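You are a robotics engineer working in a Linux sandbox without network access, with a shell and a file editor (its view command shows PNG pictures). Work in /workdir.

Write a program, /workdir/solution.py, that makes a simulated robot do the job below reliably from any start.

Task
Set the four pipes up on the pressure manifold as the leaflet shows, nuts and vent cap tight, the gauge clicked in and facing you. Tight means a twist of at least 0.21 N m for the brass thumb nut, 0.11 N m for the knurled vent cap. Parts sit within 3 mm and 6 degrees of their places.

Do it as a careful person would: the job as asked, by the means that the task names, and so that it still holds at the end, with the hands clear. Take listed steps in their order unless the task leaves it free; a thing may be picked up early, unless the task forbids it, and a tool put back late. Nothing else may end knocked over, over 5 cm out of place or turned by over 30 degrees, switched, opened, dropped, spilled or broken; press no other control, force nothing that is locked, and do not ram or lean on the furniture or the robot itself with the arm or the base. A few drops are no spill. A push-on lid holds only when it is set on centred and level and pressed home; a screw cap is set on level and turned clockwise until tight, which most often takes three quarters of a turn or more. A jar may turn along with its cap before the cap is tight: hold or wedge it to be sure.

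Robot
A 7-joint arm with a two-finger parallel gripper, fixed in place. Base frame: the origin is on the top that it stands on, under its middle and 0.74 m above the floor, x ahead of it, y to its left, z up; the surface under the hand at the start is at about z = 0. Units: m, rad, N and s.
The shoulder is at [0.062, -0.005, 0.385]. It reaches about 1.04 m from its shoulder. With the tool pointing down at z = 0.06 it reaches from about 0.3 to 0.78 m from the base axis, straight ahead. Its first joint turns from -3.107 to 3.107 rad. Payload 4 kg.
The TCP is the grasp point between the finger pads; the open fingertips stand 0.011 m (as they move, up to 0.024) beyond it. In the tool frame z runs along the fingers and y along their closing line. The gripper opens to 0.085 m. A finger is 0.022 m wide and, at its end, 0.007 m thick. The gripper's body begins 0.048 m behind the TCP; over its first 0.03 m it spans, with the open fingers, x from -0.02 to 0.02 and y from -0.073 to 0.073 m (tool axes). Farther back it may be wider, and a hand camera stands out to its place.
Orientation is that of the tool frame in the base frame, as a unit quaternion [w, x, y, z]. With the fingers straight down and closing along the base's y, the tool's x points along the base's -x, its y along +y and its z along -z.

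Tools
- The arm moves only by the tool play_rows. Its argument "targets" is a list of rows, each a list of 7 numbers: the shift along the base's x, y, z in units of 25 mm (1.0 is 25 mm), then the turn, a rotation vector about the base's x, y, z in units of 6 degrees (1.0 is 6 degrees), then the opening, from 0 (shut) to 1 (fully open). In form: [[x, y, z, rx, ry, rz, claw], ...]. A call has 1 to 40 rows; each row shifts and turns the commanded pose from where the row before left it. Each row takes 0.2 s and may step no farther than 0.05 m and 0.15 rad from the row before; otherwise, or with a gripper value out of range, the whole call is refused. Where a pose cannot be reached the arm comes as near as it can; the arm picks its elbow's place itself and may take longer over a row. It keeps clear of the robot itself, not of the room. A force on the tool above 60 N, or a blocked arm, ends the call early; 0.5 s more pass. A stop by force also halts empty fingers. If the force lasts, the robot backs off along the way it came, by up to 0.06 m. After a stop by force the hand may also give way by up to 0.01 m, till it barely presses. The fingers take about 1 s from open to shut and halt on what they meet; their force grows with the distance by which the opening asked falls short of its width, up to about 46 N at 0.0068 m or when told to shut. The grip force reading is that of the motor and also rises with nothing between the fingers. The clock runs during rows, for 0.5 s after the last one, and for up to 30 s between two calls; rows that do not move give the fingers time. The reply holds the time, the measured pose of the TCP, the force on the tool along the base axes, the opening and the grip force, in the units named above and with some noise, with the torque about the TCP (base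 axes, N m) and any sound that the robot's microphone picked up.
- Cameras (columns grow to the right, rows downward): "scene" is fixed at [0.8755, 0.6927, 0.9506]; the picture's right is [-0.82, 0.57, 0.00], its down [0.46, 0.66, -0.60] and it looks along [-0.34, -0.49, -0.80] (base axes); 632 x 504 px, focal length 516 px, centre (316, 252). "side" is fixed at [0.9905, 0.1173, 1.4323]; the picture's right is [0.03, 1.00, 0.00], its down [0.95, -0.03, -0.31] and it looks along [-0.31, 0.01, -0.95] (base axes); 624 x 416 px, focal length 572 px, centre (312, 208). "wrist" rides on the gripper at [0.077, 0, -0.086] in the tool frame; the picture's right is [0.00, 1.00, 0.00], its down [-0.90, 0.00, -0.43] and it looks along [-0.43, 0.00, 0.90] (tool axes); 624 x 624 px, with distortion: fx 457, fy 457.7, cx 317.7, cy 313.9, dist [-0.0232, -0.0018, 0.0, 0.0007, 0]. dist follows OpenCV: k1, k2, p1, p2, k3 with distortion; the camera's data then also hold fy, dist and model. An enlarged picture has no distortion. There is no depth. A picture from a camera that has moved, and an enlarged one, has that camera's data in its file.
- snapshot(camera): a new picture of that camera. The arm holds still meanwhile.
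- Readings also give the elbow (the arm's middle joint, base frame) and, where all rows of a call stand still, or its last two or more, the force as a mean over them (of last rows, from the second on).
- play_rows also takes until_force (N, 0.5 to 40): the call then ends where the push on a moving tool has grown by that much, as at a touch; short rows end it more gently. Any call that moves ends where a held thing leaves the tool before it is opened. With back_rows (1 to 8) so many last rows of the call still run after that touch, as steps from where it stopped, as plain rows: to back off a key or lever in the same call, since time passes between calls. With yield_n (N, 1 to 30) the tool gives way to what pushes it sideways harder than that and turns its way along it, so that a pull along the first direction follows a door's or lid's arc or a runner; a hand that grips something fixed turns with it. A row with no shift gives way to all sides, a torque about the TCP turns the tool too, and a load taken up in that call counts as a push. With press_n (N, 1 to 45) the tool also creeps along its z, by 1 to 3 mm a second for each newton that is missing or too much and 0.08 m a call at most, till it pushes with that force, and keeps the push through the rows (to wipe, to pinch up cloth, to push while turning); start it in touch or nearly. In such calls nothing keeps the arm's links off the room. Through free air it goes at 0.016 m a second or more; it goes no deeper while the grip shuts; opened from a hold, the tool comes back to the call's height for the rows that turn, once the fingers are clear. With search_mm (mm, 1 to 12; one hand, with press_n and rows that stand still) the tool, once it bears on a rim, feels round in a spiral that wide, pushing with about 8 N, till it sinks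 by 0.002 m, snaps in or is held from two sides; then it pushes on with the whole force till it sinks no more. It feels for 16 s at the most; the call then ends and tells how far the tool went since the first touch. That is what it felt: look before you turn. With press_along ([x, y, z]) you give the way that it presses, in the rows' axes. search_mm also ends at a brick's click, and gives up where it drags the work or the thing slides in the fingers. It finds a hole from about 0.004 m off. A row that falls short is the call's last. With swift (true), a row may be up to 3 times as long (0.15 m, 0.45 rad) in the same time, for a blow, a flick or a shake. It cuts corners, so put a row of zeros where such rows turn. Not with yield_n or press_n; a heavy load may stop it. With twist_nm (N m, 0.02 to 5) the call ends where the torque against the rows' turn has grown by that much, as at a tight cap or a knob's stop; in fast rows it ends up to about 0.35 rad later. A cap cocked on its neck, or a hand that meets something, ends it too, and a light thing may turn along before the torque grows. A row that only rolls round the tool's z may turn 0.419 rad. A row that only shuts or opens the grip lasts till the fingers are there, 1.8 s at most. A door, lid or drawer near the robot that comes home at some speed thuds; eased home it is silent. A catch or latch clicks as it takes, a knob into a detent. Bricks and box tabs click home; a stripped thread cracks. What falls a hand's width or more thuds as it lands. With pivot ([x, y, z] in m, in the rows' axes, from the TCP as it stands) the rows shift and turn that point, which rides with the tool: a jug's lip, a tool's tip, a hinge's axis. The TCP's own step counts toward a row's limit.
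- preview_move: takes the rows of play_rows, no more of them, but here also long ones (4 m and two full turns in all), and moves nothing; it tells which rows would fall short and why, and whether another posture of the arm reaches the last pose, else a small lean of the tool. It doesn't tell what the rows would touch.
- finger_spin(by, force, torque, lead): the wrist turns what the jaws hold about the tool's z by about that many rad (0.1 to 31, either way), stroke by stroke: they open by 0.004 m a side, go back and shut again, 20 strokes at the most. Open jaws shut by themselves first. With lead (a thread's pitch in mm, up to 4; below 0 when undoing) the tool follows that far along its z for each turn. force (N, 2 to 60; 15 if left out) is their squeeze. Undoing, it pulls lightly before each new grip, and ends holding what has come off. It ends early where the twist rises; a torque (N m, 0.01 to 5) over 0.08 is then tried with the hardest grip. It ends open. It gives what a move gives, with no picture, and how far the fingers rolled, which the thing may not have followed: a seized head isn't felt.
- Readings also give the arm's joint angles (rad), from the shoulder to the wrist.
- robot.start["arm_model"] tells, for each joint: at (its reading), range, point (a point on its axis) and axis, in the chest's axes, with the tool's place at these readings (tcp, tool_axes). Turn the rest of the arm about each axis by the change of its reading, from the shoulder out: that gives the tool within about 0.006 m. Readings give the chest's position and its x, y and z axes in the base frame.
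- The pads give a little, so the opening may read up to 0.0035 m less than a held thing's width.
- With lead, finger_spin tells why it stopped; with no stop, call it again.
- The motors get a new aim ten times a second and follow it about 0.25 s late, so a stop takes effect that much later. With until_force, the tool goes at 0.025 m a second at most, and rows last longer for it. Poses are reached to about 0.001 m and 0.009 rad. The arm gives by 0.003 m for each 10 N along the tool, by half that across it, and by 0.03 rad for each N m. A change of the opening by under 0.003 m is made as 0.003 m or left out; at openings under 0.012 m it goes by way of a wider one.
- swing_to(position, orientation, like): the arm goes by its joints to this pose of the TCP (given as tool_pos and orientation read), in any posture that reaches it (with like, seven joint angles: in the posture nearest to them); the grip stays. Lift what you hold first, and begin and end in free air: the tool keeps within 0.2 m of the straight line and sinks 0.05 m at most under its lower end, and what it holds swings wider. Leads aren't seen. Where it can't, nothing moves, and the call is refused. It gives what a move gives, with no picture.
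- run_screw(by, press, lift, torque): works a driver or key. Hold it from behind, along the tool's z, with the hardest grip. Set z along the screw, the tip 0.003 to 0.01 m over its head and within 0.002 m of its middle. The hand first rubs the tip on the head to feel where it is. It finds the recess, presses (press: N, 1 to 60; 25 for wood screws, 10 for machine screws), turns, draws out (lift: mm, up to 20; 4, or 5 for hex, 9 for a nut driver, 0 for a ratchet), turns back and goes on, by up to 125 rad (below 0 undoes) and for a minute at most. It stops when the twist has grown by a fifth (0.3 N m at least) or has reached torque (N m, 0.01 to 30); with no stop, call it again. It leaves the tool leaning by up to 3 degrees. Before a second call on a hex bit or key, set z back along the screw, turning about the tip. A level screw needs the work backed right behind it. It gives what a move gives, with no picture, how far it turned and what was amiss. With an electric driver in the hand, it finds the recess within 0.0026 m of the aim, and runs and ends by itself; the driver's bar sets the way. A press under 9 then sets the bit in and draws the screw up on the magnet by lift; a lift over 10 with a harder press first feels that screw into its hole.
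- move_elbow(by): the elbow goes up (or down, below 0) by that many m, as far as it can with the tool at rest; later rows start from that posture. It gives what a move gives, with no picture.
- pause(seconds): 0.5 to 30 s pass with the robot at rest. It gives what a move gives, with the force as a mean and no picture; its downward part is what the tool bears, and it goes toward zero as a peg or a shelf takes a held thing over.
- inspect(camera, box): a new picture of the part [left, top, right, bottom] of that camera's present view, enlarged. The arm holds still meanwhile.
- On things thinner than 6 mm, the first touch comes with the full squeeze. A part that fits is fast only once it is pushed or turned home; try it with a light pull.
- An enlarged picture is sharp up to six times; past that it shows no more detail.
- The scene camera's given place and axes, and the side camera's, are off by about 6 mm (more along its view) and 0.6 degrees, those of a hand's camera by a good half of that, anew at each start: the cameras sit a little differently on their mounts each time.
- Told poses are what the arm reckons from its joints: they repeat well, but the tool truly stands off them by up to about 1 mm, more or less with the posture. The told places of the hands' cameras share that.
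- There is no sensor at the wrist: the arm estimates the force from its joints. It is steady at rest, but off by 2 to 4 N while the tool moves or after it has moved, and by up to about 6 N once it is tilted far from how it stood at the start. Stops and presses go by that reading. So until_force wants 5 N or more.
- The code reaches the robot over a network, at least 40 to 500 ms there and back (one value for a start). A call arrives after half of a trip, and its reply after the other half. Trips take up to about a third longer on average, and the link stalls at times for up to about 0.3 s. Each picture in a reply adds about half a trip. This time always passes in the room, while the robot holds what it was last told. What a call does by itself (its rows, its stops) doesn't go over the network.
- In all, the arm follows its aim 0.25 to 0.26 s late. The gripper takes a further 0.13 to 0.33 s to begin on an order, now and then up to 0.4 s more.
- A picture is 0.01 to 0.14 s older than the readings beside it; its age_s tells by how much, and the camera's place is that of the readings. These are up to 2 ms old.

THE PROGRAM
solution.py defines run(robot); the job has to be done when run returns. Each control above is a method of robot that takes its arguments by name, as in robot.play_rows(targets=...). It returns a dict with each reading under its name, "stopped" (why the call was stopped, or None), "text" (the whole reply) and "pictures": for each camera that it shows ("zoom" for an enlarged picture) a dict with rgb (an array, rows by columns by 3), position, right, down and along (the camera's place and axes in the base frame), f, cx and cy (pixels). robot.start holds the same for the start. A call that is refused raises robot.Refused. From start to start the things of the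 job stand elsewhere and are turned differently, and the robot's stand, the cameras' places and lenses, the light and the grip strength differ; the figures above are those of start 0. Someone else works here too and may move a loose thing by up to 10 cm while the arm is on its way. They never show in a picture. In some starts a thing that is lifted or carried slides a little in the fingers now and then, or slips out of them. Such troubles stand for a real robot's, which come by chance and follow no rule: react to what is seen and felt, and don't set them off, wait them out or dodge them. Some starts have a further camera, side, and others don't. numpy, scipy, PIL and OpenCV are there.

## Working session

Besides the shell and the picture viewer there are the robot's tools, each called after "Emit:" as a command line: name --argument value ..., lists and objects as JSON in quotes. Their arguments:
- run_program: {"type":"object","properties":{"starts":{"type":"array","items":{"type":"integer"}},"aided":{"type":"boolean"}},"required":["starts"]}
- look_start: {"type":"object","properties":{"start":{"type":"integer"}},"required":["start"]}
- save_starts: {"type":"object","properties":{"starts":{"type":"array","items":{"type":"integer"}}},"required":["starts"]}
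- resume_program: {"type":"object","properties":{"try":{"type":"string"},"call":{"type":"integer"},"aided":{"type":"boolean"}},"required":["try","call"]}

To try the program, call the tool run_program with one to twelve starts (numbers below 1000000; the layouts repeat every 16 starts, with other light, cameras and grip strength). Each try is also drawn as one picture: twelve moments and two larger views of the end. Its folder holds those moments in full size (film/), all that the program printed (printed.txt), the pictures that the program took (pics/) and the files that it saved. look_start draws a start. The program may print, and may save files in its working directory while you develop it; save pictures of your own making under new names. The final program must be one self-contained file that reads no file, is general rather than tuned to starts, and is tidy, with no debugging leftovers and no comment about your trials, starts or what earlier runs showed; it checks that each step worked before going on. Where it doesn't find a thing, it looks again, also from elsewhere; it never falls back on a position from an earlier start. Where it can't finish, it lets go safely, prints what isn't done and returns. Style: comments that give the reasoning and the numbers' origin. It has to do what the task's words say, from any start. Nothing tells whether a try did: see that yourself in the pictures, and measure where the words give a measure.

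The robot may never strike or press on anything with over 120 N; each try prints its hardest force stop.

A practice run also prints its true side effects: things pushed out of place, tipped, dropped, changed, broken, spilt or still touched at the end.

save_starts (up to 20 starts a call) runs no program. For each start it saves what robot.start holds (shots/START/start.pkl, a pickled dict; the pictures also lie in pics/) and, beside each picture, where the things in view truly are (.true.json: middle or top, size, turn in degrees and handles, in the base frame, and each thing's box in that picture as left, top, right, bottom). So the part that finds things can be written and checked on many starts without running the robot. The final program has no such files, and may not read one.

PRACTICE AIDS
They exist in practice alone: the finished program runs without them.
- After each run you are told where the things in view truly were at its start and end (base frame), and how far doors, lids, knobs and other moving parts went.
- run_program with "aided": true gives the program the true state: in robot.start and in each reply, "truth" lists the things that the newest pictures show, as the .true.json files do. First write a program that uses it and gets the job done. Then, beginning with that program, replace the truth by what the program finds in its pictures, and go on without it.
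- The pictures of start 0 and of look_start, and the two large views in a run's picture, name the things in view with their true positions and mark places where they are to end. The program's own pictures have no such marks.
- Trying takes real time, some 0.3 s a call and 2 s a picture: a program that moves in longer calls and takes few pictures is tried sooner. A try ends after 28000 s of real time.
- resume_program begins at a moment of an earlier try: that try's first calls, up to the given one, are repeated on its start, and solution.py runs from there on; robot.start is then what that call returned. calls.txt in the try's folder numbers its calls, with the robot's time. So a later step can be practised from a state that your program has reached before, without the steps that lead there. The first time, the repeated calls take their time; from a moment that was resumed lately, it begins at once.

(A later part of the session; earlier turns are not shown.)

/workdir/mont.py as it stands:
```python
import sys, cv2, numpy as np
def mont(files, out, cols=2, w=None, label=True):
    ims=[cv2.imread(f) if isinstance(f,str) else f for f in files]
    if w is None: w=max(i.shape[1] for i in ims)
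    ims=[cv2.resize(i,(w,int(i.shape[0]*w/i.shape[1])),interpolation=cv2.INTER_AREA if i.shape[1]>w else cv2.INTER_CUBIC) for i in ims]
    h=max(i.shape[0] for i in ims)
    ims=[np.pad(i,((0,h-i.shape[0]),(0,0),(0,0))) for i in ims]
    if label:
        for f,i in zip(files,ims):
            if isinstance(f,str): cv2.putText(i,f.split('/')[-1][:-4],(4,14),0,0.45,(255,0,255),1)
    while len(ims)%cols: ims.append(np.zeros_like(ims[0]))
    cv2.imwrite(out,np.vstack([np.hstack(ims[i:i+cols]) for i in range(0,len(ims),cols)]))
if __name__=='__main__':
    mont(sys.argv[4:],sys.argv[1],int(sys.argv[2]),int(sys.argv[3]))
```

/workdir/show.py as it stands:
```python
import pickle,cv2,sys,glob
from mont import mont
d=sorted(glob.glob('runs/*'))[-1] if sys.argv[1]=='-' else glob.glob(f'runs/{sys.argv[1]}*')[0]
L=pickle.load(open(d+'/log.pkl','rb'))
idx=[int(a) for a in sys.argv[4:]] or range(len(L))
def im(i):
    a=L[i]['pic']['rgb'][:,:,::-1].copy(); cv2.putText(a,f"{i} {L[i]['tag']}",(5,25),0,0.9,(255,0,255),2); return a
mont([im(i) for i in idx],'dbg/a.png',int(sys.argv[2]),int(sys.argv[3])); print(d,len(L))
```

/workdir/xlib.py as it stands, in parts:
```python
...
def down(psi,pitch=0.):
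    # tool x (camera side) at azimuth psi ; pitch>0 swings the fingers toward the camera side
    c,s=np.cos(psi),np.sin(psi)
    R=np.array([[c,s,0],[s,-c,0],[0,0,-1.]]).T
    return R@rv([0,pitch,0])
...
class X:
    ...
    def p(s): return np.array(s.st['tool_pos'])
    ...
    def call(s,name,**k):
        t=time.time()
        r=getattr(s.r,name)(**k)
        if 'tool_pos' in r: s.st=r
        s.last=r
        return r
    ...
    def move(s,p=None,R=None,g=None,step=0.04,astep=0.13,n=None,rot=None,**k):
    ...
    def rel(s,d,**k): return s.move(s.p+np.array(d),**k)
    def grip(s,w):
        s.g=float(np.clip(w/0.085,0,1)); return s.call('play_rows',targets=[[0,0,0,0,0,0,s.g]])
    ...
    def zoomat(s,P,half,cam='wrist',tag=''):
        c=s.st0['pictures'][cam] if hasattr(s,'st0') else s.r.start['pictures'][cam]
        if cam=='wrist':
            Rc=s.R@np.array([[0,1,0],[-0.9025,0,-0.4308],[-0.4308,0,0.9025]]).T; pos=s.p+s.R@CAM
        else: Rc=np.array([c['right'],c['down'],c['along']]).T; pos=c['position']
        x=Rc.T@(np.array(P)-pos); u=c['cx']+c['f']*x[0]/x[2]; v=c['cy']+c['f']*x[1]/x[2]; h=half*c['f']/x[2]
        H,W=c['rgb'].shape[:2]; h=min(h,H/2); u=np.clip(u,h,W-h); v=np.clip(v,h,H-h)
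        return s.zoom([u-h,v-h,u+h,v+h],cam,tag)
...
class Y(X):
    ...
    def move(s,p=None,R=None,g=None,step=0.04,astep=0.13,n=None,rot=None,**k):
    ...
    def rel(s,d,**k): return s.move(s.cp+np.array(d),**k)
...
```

View /workdir/dbg/a.png

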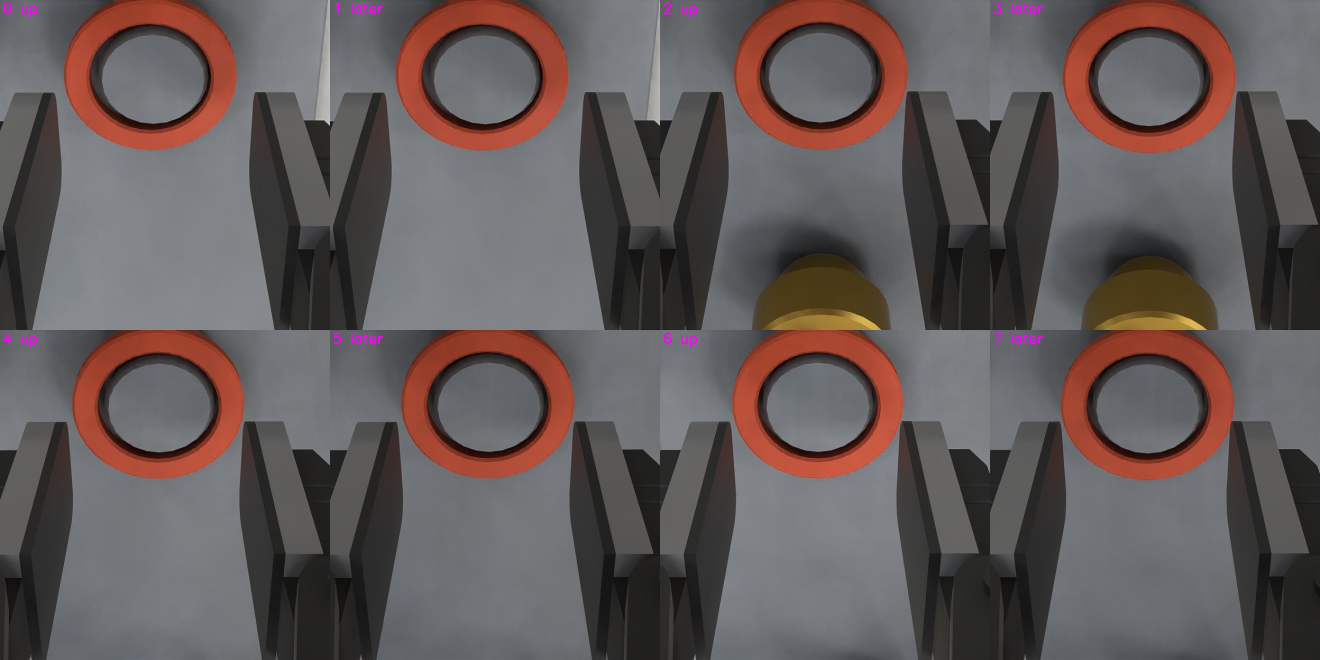

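```bash
cd /workdir; cat > solution.py <<'E'
import sys; sys.path.insert(0,'/workdir')
from xlib import *
def run(robot):
    x=Y(robot); t0=time.time(); D=np.radians
    x.move([0.5,-0.07,0.30]); x.move(rot=[0,0,np.pi])
    def s(t): print(t,x.st['clock'],'z',round(x.p[2]*1e3,1),'w',x.st['grip_width'],x.st['gripper_force'],'F',x.st['force'],(x.st['stopped'] or '')[:45])
    for i,(gx,z,v,sq) in enumerate(((0.6055,0.042,0.04,0.035),(0.5355,0.040,0.04,0.033),(0.4655,0.037,0.04,0.029),(0.3955,0.042,0.002,0.031))):
        c=[gx,0.0148]
        x.move([*c,0.08],down(D(90)),g=0.045/0.085); x.move([*c,z],step=0.01)
        x.grip(0); s('grip')
        x.rel([0,0,0.02],step=v); s('lift')
        x.zoomat(x.p-[0,0,0.017],0.03,tag='up')
        c=[gx-0.01*(i==0),0.075]
        x.move([*c,0.06]); x.move([*c,0.025],step=0.01); s('down'); x.grip(0.046); x.zoomat(x.p-[0,0,0.017],0.03,tag='laid')
        x.move([*c,0.0235]); x.grip(sq); s('light'); x.call('pause',seconds=1); s('wait');  x.zoomat(x.p-[0,0,0.017],0.03,tag='light')
        x.rel([0,0,0.01],step=0.002); s('lift'); x.rel([0,0,0.02]); s('lift'); x.call('pause',seconds=2); s('wait'); x.zoomat(x.p-[0,0,0.017],0.03,tag='lifted')
        x.move([*c,0.028]); x.grip(0.05); x.move([*c,0.08])
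E
```

```text
(no output)
```

Emit:
run_program --starts '[0]' --aided true

```text
start 0: the program ran to its end; ended at 100 s after 82 calls; force stops 0; side effects: none; picture: runs/010_start0/film.png
truly, at the start (base frame, m): pressure manifold middle [0.507, 0.24, 0.077], turned 90.0 degrees; flat gasket middle [0.605, 0.015, 0.022], turned 90.0 degrees; blue test pipe middle [0.41, -0.096, 0.053], turned 16.0 degrees; brass stopper middle [0.648, -0.236, 0.02], turned 160.0 degrees; flat gasket middle [0.535, 0.015, 0.022], turned 90.0 degrees; green test pipe middle [0.429, -0.226, 0.045], turned 55.0 degrees; brass stopper middle [0.535, -0.06, 0.028], turned 90.0 degrees; flat gasket middle [0.465, 0.015, 0.022], turned 90.0 degrees; black test pipe middle [0.514, -0.256, 0.045], turned 76.0 degrees; brass stopper middle [0.473, -0.11, 0.028], turned 39.0 degrees; flat gasket middle [0.395, 0.015, 0.022], turned 90.0 degrees; yellow test pipe middle [0.289, -0.096, 0.015], turned 92.0 degrees; brass stopper middle [0.616, 0.118, 0.02], turned -135.0 degrees; clamp yoke middle [0.526, 0.494, 0.025], turned -178.0 degrees; brass thumb nut middle [0.534, 0.412, 0.008], turned -18.0 degrees; brass thumb nut middle [0.53, 0.545, 0.016], turned -176.0 degrees
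truly, at the end (base frame, m): pressure manifold middle [0.507, 0.24, 0.077], turned 90.0 degrees; flat gasket middle [0.58, 0.093, 0.002], turned 35.0 degrees; blue test pipe middle [0.407, -0.071, 0.053], turned 13.0 degrees; brass stopper middle [0.648, -0.236, 0.02], turned 160.0 degrees; flat gasket middle [0.536, 0.087, 0.018], turned 90.0 degrees; green test pipe middle [0.429, -0.226, 0.045], turned 55.0 degrees; brass stopper middle [0.533, -0.04, 0.028], turned 87.0 degrees; flat gasket middle [0.467, 0.087, 0.023], turned 93.0 degrees; black test pipe middle [0.514, -0.256, 0.045], turned 76.0 degrees; brass stopper middle [0.467, -0.085, 0.028], turned 40.0 degrees; flat gasket middle [0.397, 0.043, 0.022], turned 83.0 degrees; yellow test pipe middle [0.289, -0.096, 0.015], turned 92.0 degrees; brass stopper middle [0.616, 0.118, 0.02], turned -135.0 degrees; clamp yoke middle [0.526, 0.494, 0.025], turned -178.0 degrees; brass thumb nut middle [0.534, 0.412, 0.008], turned -18.0 degrees; brass thumb nut middle [0.53, 0.545, 0.016], turned -176.0 degrees
grip 12.6 z 42.0 w 0.0369 45.7 F [1.7, 0.8, 0.3] 
lift 13.4 z 61.7 w 0.0173 45.6 F [1.3, -0.5, -0.7] 
down 16.0 z 49.2 w 0.0047 42.7 F [-7.0, -1.8, 38.1] 
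light 20.4 z 24.2 w 0.0348 0.1 F [0.8, 0.2, -0.8] 
wait 22.0 z 24.1 w 0.0348 0.1 F [0.8, 0.2, -0.9] 
lift 24.0 z 34.2 w 0.0348 0.1 F [1.3, -0.5, -0.2] 
lift 24.8 z 53.7 w 0.0348 0.1 F [1.7, 0.7, -0.5] 
wait 27.4 z 53.8 w 0.0348 0.1 F [1.6, 0.4, -0.5] 
grip 34.9 z 40.8 w 0.0369 45.9 F [0.5, -0.7, 0.0] 
lift 35.7 z 61.1 w 0.0044 42.3 F [0.5, 0.1, 0.2] 
down 38.2 z 26.1 w 0.004 42.5 F [2.0, 0.9, 0.4] 
light 42.2 z 24.7 w 0.0329 0.0 F [1.9, 0.8, -0.1] 
wait 43.8 z 24.7 w 0.0329 0.1 F [1.9, 0.8, -0.1] 
lift 45.8 z 35.0 w 0.0329 0.1 F [0.7, 0.9, 0.0] 
lift 46.6 z 54.6 w 0.0329 0.1 F [0.7, 0.2, -0.2] 
wait 49.2 z 54.3 w 0.0329 0.0 F [0.9, 0.0, -0.2] 
grip 56.5 z 37.8 w 0.0369 45.1 F [1.3, -1.0, 1.7] 
lift 57.4 z 54.9 w 0.0236 46.0 F [0.6, -0.4, -7.0] 
down 60.0 z 37.0 w 0.004 43.0 F [-6.1, -1.6, 26.8] 
light 65.2 z 31.3 w 0.0296 3.0 F [-1.2, -0.9, 14.2] 
wait 66.8 z 31.3 w 0.0296 3.3 F [-1.3, -0.9, 14.2] 
lift 68.3 z 31.9 w 0.0289 0.2 F [0.3, -0.3, -0.8] stopped in row 5: the held thing left the too
lift 69.1 z 52.1 w 0.0289 0.1 F [1.1, 0.4, 0.4] 
wait 71.7 z 51.8 w 0.0289 0.0 F [1.0, 0.4, 0.5] 
grip 80.2 z 42.1 w 0.0 36.0 F [-0.5, -1.6, 1.3] 
lift 81.4 z 48.6 w 0.0 32.9 F [0.6, 1.2, 0.5] stopped in row 4: the held thing left the too
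down 84.0 z 31.8 w 0.0 36.1 F [-0.2, 0.6, 16.1] 
light 88.6 z 31.3 w 0.03 3.7 F [-1.9, 1.1, 17.6] 
wait 90.2 z 31.3 w 0.03 3.3 F [-1.9, 1.1, 17.5] 
lift 91.9 z 32.6 w 0.0293 0.1 F [1.3, 0.5, -1.1] stopped in row 6: the held thing left the too
lift 92.7 z 52.3 w 0.0325 0.1 F [0.5, 0.2, -1.1] 
wait 95.3 z 52.2 w 0.0325 0.1 F [0.5, 0.2, -1.0]
```

```bash
cd /workdir; python3 show.py - 4 280
```

```text
runs/010_start0 16
```

View /workdir/dbg/a.png

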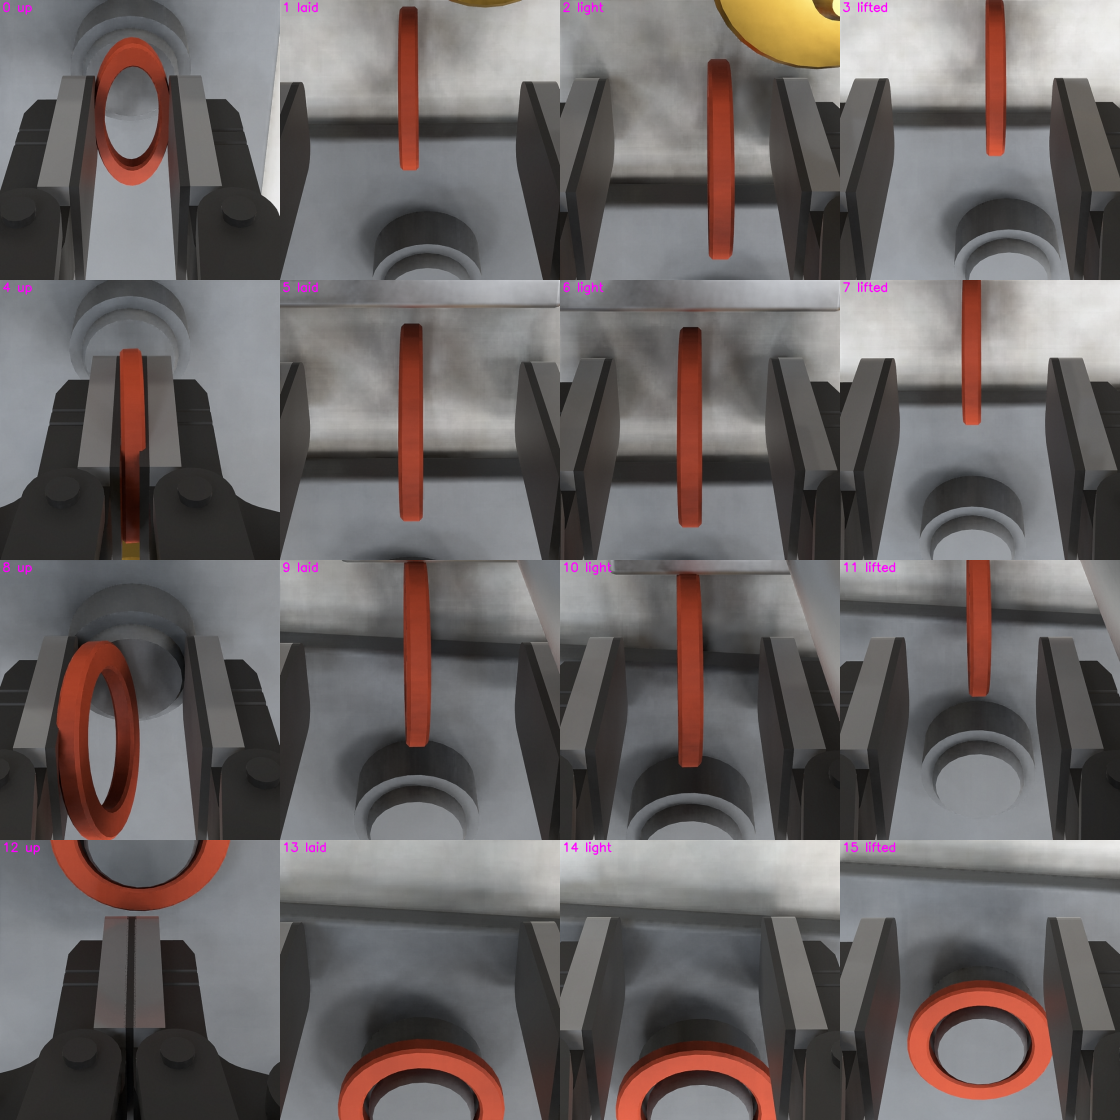

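```bash
cd /workdir && ls && cat xlib.py && cat src/00_head.py src/10_geom.py
```

```text
__pycache__
cal0.py
dbg
kin0.py
meas.py
meas1.py
meas2.py
mont.py
pics
runs
shots
show.py
solution.py
src
start0
xlib.py
import numpy as np, pickle, time
from scipy.spatial.transform import Rotation as Rot
np.set_printoptions(precision=4,suppress=True,linewidth=200)
def q2R(q): return Rot.from_quat([q[1],q[2],q[3],q[0]]).as_matrix()
def R2q(R):
    x,y,z,w=Rot.from_matrix(R).as_quat(); return [float(w),float(x),float(y),float(z)]
def rv(v): return Rot.from_rotvec(v).as_matrix()
def down(psi,pitch=0.):
    # tool x (camera side) at azimuth psi ; pitch>0 swings the fingers toward the camera side
    c,s=np.cos(psi),np.sin(psi)
    R=np.array([[c,s,0],[s,-c,0],[0,0,-1.]]).T
    return R@rv([0,pitch,0])
CAM=np.array([0.077,0,-0.086]); CAMT=np.arctan2(0.4308,0.9025)
def campose(target,dist,psi,lean=0.):
    # camera looks at target from dist; lean = angle of view from vertical (camera displaced toward psi)
    R=down(psi,CAMT-lean)
    al=R@np.array([-0.4308,0,0.9025])
    return np.array(target)-al*dist-R@CAM,R
class X:
    def __init__(s,robot):
        s.r=robot; s.st=robot.start; s.g=min(1,s.st['grip_width']/0.085); s.log=[]
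    @property
    def p(s): return np.array(s.st['tool_pos'])
    @property
    def R(s): return q2R(s.st['orientation'])
    def call(s,name,**k):
        t=time.time()
        r=getattr(s.r,name)(**k)
        if 'tool_pos' in r: s.st=r
        s.last=r
        return r
    def brief(s,tag=''):
        r=s.st
        print(tag,'t',r['clock'],'p',r['tool_pos'],'F',r['force'],'T',r['wrist_torque'],'w',r['grip_width'],r['gripper_force'],'q',r['joint angles'],'stop',r['stopped'])
    def move(s,p=None,R=None,g=None,step=0.04,astep=0.13,n=None,rot=None,**k):
        p=s.p if p is None else np.array(p); R=s.R if R is None else R
        if g is not None: s.g=g
        d=p-s.p; w=Rot.from_matrix(R@s.R.T).as_rotvec() if rot is None else np.array(rot)
        if n is None: n=int(max(1,np.ceil(np.linalg.norm(d)/step),np.ceil(np.linalg.norm(w)/astep)))
        row=[*(d/n/0.025),*(w/n/np.radians(6)),s.g]
        row=[float(x) for x in row]
        while n>0:
            r=s.call('play_rows',targets=[row]*min(n,40),**k); n-=40
            if r['stopped']: break
        return r
    def rel(s,d,**k): return s.move(s.p+np.array(d),**k)
    def grip(s,w):
        s.g=float(np.clip(w/0.085,0,1)); return s.call('play_rows',targets=[[0,0,0,0,0,0,s.g]])
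    def keep(s,r,tag):
        for k,v in r['pictures'].items():
            s.log.append(dict(tag=tag,cam=k,pic=v,p=s.p,R=s.R,q=s.st['joint angles'],w=s.st['grip_width'],truth=r.get('truth')))
        pickle.dump(s.log,open('log.pkl','wb'))
        return v
    def snap(s,cam='wrist',tag=''): return s.keep(s.call('snapshot',camera=cam),tag)
    def zoom(s,box,cam='wrist',tag=''): return s.keep(s.call('inspect',camera=cam,box=[int(b) for b in box]),tag)
    def zoomat(s,P,half,cam='wrist',tag=''):
        c=s.st0['pictures'][cam] if hasattr(s,'st0') else s.r.start['pictures'][cam]
        if cam=='wrist':
            Rc=s.R@np.array([[0,1,0],[-0.9025,0,-0.4308],[-0.4308,0,0.9025]]).T; pos=s.p+s.R@CAM
        else: Rc=np.array([c['right'],c['down'],c['along']]).T; pos=c['position']
        x=Rc.T@(np.array(P)-pos); u=c['cx']+c['f']*x[0]/x[2]; v=c['cy']+c['f']*x[1]/x[2]; h=half*c['f']/x[2]
        H,W=c['rgb'].shape[:2]; h=min(h,H/2); u=np.clip(u,h,W-h); v=np.clip(v,h,H-h)
        return s.zoom([u-h,v-h,u+h,v+h],cam,tag)
def tip(w): return -0.0327+np.sqrt(0.05715**2-(w/2-0.0049)**2)
class Y(X):
    def __init__(s,robot):
        super().__init__(robot); s.sync()
    def sync(s): s.cp=s.p; s.cR=s.R
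    def move(s,p=None,R=None,g=None,step=0.04,astep=0.13,n=None,rot=None,**k):
        p=s.cp if p is None else np.array(p); R=s.cR if R is None else R
        if g is not None: s.g=g
        d=p-s.cp; w=Rot.from_matrix(R@s.cR.T).as_rotvec() if rot is None else np.array(rot)
        if n is None: n=int(max(1,np.ceil(np.linalg.norm(d)/step),np.ceil(np.linalg.norm(w)/astep)))
        row=[float(x) for x in [*(d/n/0.025),*(w/n/np.radians(6)),s.g]]
        s.cp=p; s.cR=rv(w)@s.cR
        while n>0:
            r=s.call('play_rows',targets=[row]*min(n,40),**k); n-=40
            if r['stopped']: s.sync(); break
        return r
    def rel(s,d,**k): return s.move(s.cp+np.array(d),**k)
    def b(s,tag=''):
        r=s.st
        print(tag,'t',r['clock'],'p',np.round(s.p*1e3,1),'e',np.round((s.p-s.cp)*1e3,1),np.round(np.degrees(Rot.from_matrix(s.R@s.cR.T).as_rotvec()),1),'F',r['force'],'T',r['wrist_torque'],'w',r['grip_width'],r['gripper_force'],r['stopped'] or '')
    def extra(s):
        print('   >>',[l for l in s.last['text'].split('\n') if not l.startswith(('clock','tool_pos','orientation','force','wrist_t','grip','joint','elbow','chest'))])
import cv2
import numpy as np
from scipy import ndimage
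from scipy.optimize import least_squares
from scipy.spatial.transform import Rotation
# ---------------------------------------------------------------------------
# Poses (4 x 4 matrices, metres) and solids
# ---------------------------------------------------------------------------

MM = 0.001
UP = np.array([0.0, 0.0, 1.0])


def unit(v):
    v = np.asarray(v, float)
    return v / (np.linalg.norm(v, axis=-1, keepdims=True) + 1e-12)


def turn(vector):
    return Rotation.from_rotvec(vector).as_matrix()


def turn_of(matrix):
    return Rotation.from_matrix(matrix).as_rotvec()


def pose(at=(0, 0, 0), rot=None):
    T = np.eye(4)
    T[:3, 3] = at
    if rot is not None:
        T[:3, :3] = rot
    return T


def flat_pose(x, y, z, yaw=0.0):
    return pose((x, y, z), turn(UP * yaw))


def inverse(T):
    return pose(-T[:3, :3].T @ T[:3, 3], T[:3, :3].T)


def apply(T, points):
    return np.asarray(points) @ T[:3, :3].T + T[:3, 3]


def shifted(T, by):
    return pose(T[:3, 3] + by, T[:3, :3])


def raised(T, by):
    return shifted(T, UP * by)


def heading(v):
    return np.arctan2(v[1], v[0])


def wrap(angle):
    return (angle + np.pi) % (2 * np.pi) - np.pi


def angle_between(a, b):
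    return np.arccos(np.clip(unit(a) @ unit(b), -1, 1))


def tilt_of(T):
    return angle_between(T[:3, 2], UP)


def turn_onto(a, b):
    """The shortest turn that takes direction a to direction b."""
    axis = np.cross(a, b)
    if np.linalg.norm(axis) < 1e-9:
        axis = np.cross(a, (0.6, 0.8, 0.1))
    return turn(unit(axis) * angle_between(a, b))


class Lathe:
    """A turned solid. Its outline is a list of (radius, height) in mm that
    starts at the bottom and runs outward, up and back in. `marks` are the
    corners whose circles show as creases inside the silhouette."""

    def __init__(self, outline, colour=None, marks=(), at=None):
        self.outline = np.array(outline, float) * MM
        self.colour = colour
        self.at = np.eye(4) if at is None else at
        self.back = inverse(self.at)
        self.reach = np.linalg.norm(self.outline, axis=1).max()
        rims = [(r, z, a, k in marks)
                for k, (r, z) in enumerate(self.outline) if r > 0
                for a in np.linspace(0, 2 * np.pi, int(14 + 1700 * r), endpoint=False)]
        r, z, a, marked = np.array(rims).T
        self.rim_points = np.c_[r * np.cos(a), r * np.sin(a), z]
        self.rim_ways = np.c_[-np.sin(a), np.cos(a), 0 * a]
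        self.rim_marked = marked > 0
        walls = []
        for p, q in zip(self.outline, self.outline[1:]):
            if q[1] - p[1] > 2 * MM:
                n = int(np.clip((q[1] - p[1]) / (3 * MM), 1, 16))
                walls += [(*(p + (q - p) * (i + 0.5) / n), (q[0] - p[0]) / (q[1] - p[1])) for i in range(n)]
        self.walls = np.array(walls).reshape(-1, 3)

    def corners(self):
        return apply(self.at, self.rim_points)

    def edges(self, eye):
        """Points that may lie on an edge as seen from eye, their tangents,
        and which of them are creases."""
        eye = apply(self.back, eye)
        r, z, slope = np.repeat(self.walls, 2, axis=0).T
        # A wall's limb is where its normal stands square to the line of sight.
        cosine = (r + slope * (eye[2] - z)) / (np.hypot(eye[0], eye[1]) + 1e-9)
        a = heading(eye) + np.arccos(np.clip(cosine, -1, 1)) * np.resize([1, -1], len(r))
        points = np.r_[self.rim_points, np.c_[r * np.cos(a), r * np.sin(a), z]]
        ways = np.r_[self.rim_ways, np.c_[slope * np.cos(a), slope * np.sin(a), 1 + 0 * a]]
        return apply(self.at, points), ways @ self.at[:3, :3].T, np.r_[self.rim_marked, np.zeros(len(r), bool)]

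    def hit(self, eye, rays):
        """How far each unit ray runs from eye before it meets the solid."""
        eye, rays = apply(self.back, eye), rays @ self.at[:3, :3]
        depth = np.full(len(rays), np.inf)
        near = eye @ eye - (rays @ eye) ** 2 < self.reach ** 2
        if not near.any():
            return depth
        dx, dy, dz = rays[near].T[:, :, None]
        (r0, z0), (r1, z1) = self.outline[:-1].T, self.outline[1:].T
        level = np.abs(z1 - z0) < 1e-9
        with np.errstate(all="ignore"):
            t = (z0[level] - eye[2]) / dz
            r = np.hypot(eye[0] + t * dx, eye[1] + t * dy)
            found = [np.where((t > 0) & ((r - r0[level]) * (r - r1[level]) <= 0), t, np.inf)]
            r0, z0, r1, z1 = r0[~level], z0[~level], r1[~level], z1[~level]
            slope = (r1 - r0) / (z1 - z0)
            at_eye = r0 + slope * (eye[2] - z0)
            a = dx ** 2 + dy ** 2 - (slope * dz) ** 2
            b = eye[0] * dx + eye[1] * dy - at_eye * slope * dz
            root = np.sqrt(b ** 2 - a * (eye[0] ** 2 + eye[1] ** 2 - at_eye ** 2))
            for t in ((-b - root) / a, (-b + root) / a):
                z = eye[2] + t * dz
                found.append(np.where((t > 0) & ((z - z0) * (z - z1) <= 0), t, np.inf))
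        depth[near] = np.hstack(found).min(axis=1)
        return depth


class Block:
    """A box between two corners, given in mm."""

    def __init__(self, low, high, colour=None, at=None):
        self.low, self.high = np.minimum(low, high) * MM, np.maximum(low, high) * MM
        self.colour = colour
        self.at = np.eye(4) if at is None else at
        self.back = inverse(self.at)

    def rims(self, step):
        """Points along the twelve edges, and the edges' directions."""
        points, ways = [], []
        for k in range(3):
            n = int(np.ceil((self.high[k] - self.low[k]) / step))
            spans = [(lo, hi) for lo, hi in zip(self.low, self.high)]
            spans[k] = self.low[k] + (self.high[k] - self.low[k]) * (np.arange(n) + 0.5) / n
            points.append(np.stack(np.meshgrid(*spans), -1).reshape(-1, 3))
            ways.append(np.tile(np.eye(3)[k], (4 * n, 1)))
        return apply(self.at, np.vstack(points)), np.vstack(ways) @ self.at[:3, :3].T

    def corners(self):
        return apply(self.at, np.stack(np.meshgrid(*zip(self.low, self.high)), -1).reshape(-1, 3))

    def edges(self, eye):
        points, ways = self.rims(6 * MM)
        return points, ways, np.zeros(len(points), bool)

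    def hit(self, eye, rays):
        eye, rays = apply(self.back, eye), rays @ self.at[:3, :3] + 1e-12
        a, b = (self.low - eye) / rays, (self.high - eye) / rays
        enter, leave = np.minimum(a, b).max(axis=1), np.maximum(a, b).min(axis=1)
        return np.where((enter < leave) & (enter > 0), enter, np.inf)


def depths(solids, T, eye, rays):
    """Depth along each ray (columns) to each of the solids (rows) posed at T."""
    eye, rays = apply(inverse(T), eye), rays @ T[:3, :3]
    return np.array([solid.hit(eye, rays) for solid in solids])
```

View /workdir/start0/pics/000_scene.png

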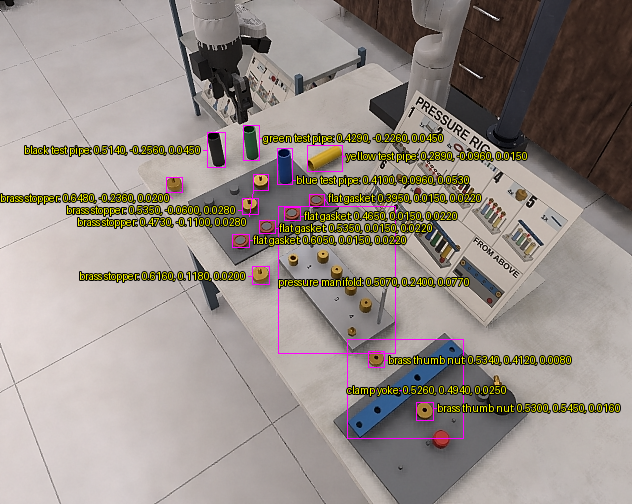

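```bash
cd /workdir && cat solution.py && cat show.py && ls runs && python -c "
import pickle
L=pickle.load(open('runs/005_start0/log.pkl','rb'))
for i,l in enumerate(L): print(i,l['tag'],l['cam'],end=' | ')
s=pickle.load(open('shots/0/start.pkl','rb'))
print(s.keys())
"; cat shots/0/pics/*scene*.true.json 2>/dev/null | head -c 3000; ls shots/0 shots/0/pics
```

```text
import sys; sys.path.insert(0,'/workdir')
from xlib import *
def run(robot):
    x=Y(robot); t0=time.time(); D=np.radians
    x.move([0.5,-0.07,0.30]); x.move(rot=[0,0,np.pi])
    def s(t): print(t,x.st['clock'],'z',round(x.p[2]*1e3,1),'w',x.st['grip_width'],x.st['gripper_force'],'F',x.st['force'],(x.st['stopped'] or '')[:45])
    for i,(gx,z,v,sq) in enumerate(((0.6055,0.042,0.04,0.035),(0.5355,0.040,0.04,0.033),(0.4655,0.037,0.04,0.029),(0.3955,0.042,0.002,0.031))):
        c=[gx,0.0148]
        x.move([*c,0.08],down(D(90)),g=0.045/0.085); x.move([*c,z],step=0.01)
        x.grip(0); s('grip')
        x.rel([0,0,0.02],step=v); s('lift')
        x.zoomat(x.p-[0,0,0.017],0.03,tag='up')
        c=[gx-0.01*(i==0),0.075]
        x.move([*c,0.06]); x.move([*c,0.025],step=0.01); s('down'); x.grip(0.046); x.zoomat(x.p-[0,0,0.017],0.03,tag='laid')
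        x.move([*c,0.0235]); x.grip(sq); s('light'); x.call('pause',seconds=1); s('wait');  x.zoomat(x.p-[0,0,0.017],0.03,tag='light')
        x.rel([0,0,0.01],step=0.002); s('lift'); x.rel([0,0,0.02]); s('lift'); x.call('pause',seconds=2); s('wait'); x.zoomat(x.p-[0,0,0.017],0.03,tag='lifted')
        x.move([*c,0.028]); x.grip(0.05); x.move([*c,0.08])
import pickle,cv2,sys,glob
from mont import mont
d=sorted(glob.glob('runs/*'))[-1] if sys.argv[1]=='-' else glob.glob(f'runs/{sys.argv[1]}*')[0]
L=pickle.load(open(d+'/log.pkl','rb'))
idx=[int(a) for a in sys.argv[4:]] or range(len(L))
def im(i):
    a=L[i]['pic']['rgb'][:,:,::-1].copy(); cv2.putText(a,f"{i} {L[i]['tag']}",(5,25),0,0.9,(255,0,255),2); return a
mont([im(i) for i in idx],'dbg/a.png',int(sys.argv[2]),int(sys.argv[3])); print(d,len(L))
002_start0
003_start0
004_start0
005_start0
006_start0
007_start0
008_start0
009_start0
010_start0
0 cal zoom | 1 cal zoom | 2 cal zoom | 3 cal zoom | 4 cal zoom | 5 cal zoom | 6 cal zoom | 7 cal zoom | 8 cal zoom | 9 cal zoom | 10 all wrist | 11 nut zoom | 12 cap zoom | 13 gauge zoom | 14 yoke zoom | 15 vent zoom | 16 stud zoom | 17 all wrist | 18 nut zoom | 19 cap zoom | 20 gauge zoom | 21 yoke zoom | 22 all wrist | 23 socket zoom | 24 stopper zoom | 25 stopper2 zoom | 26 gasket zoom | 27 port zoom | 28 vent zoom | 29 all wrist | 30 socket zoom | 31 stopper zoom | 32 stopper2 zoom | 33 gasket zoom | 34 port zoom | 35 pipe zoom | 36 leaf zoom | 37 leaf zoom | 38 leaf zoom | 39 hand zoom | 40 fingers wrist | 41 hand zoom | 42 fingers wrist | 43 hand zoom | 44 fingers wrist | 45 hand zoom | dict_keys(['stopped', 'text', 'clock', 'tool_pos', 'orientation', 'force', 'wrist_torque', 'grip_width', 'gripper_force', 'joint angles', 'elbow', 'chest position', 'chest axes', 'pictures',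 'arm_model'])
{"time_s": 0.0, "things": [{"name": "pressure manifold", "centre": [0.507, 0.24, 0.077], "size": [0.27, 0.11, 0.154], "yaw": 90.0, "tilt": 0, "foot_top_z": [0.0, 0.154], "box": [278, 206, 395, 353]}, {"name": "flat gasket", "centre": [0.605, 0.015, 0.022], "size": [0.037, 0.037, 0.004], "yaw": 90.0, "tilt": 0, "foot_top_z": [0.02, 0.024], "box": [232, 234, 249, 247]}, {"name": "blue test pipe", "centre": [0.41, -0.096, 0.053], "size": [0.032, 0.032, 0.09], "yaw": 16.0, "tilt": 0, "foot_top_z": [0.008, 0.098], "box": [277, 148, 292, 184]}, {"name": "brass stopper", "centre": [0.648, -0.236, 0.02], "size": [0.036, 0.036, 0.039], "yaw": 160.0, "tilt": 0, "foot_top_z": [0.0, 0.039], "box": [166, 177, 182, 192]}, {"name": "flat gasket", "centre": [0.535, 0.015, 0.022], "size": [0.037, 0.037, 0.004], "yaw": 90.0, "tilt": 0, "foot_top_z": [0.02, 0.024], "box": [259, 220, 275, 233]}, {"name": "green test pipe", "centre": [0.429, -0.226, 0.045], "size": [0.032, 0.032, 0.09], "yaw": 55.0, "tilt": 0, "foot_top_z": [0.0, 0.09], "box": [243, 125, 259, 160]}, {"name": "brass stopper", "centre": [0.535, -0.06, 0.028], "size": [0.036, 0.036, 0.039], "yaw": 90.0, "tilt": 0, "foot_top_z": [0.008, 0.047], "box": [242, 198, 258, 214]}, {"name": "flat gasket", "centre": [0.465, 0.015, 0.022], "size": [0.037, 0.037, 0.004], "yaw": 90.0, "tilt": 0, "foot_top_z": [0.02, 0.024], "box": [284, 207, 300, 220]}, {"name": "black test pipe", "centre": [0.514, -0.256, 0.045], "size": [0.032, 0.032, 0.09], "yaw": 76.0, "tilt": 0, "foot_top_z": [0.0, 0.09], "box": [207, 132, 225, 167]}, {"name": "brass stopper", "centre": [0.473, -0.11, 0.028], "size": [0.036, 0.036, 0.039], "yaw": 39.0, "tilt": 4, "foot_top_z": [0.007, 0.05], "box": [253, 174, 268, 190]}, {"name": "flat gasket", "centre":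 [0.395, 0.015, 0.022], "size": [0.037, 0.037, 0.004], "yaw": 90.0, "tilt": 0, "foot_top_z": [0.02, 0.024], "box": [309, 194, 324, 206]}, {"name": "yellow test pipe", "centre": [0.289, -0.096, 0.015], "size": [0.032, 0.032, 0.09], "yaw": 92.0, "tilt": 90, "foot_top_z": [-0.004, 0.035], "box": [307, 145, 342, 171]}, {"name": "brass stopper", "centre": [0.616, 0.118, 0.02], "size": [0.036, 0.036, 0.039], "yaw": -135.0, "tilt": 0, "foot_top_z": [0.0, 0.039], "box": [252, 266, 269, 284]}, {"name": "clamp yoke", "centre": [0.526, 0.494, 0.025], "size": [0.262, 0.034, 0.01], "yaw": -178.0, "tilt": 0, "foot_top_z": [0.02, 0.03], "box": [347, 339, 463, 438]}, {"name": "brass thumb nut", "centre": [0.534, 0.412, 0.008], "size": [0.03, 0.03, 0.016], "yaw": -18.0, "tilt": 0, "foot_top_z": [0.0, 0.016], "box": [368, 351, 384, 367]}, {"name": "brass thumb nut", "centre": [0.53, 0.545, 0.016], "size": [0.03, 0.03, 0.016], "yaw": -176.0, "tilt": 0, "foot_top_z": [0.008, 0.024], "box": [416, 402, 433, 420]}]}shots/0:
pics
start.pkl

shots/0/pics:
000_scene.json
000_scene.png
000_scene.true.json
000_side.json
000_side.png
000_side.true.json
000_wrist.json
000_wrist.png
000_wrist.true.json
```

```bash
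cd /workdir && python show.py 005 4 380 23 26 33 27 13 20 12 11 36 37 38 35
```

```text
runs/005_start0 46
```

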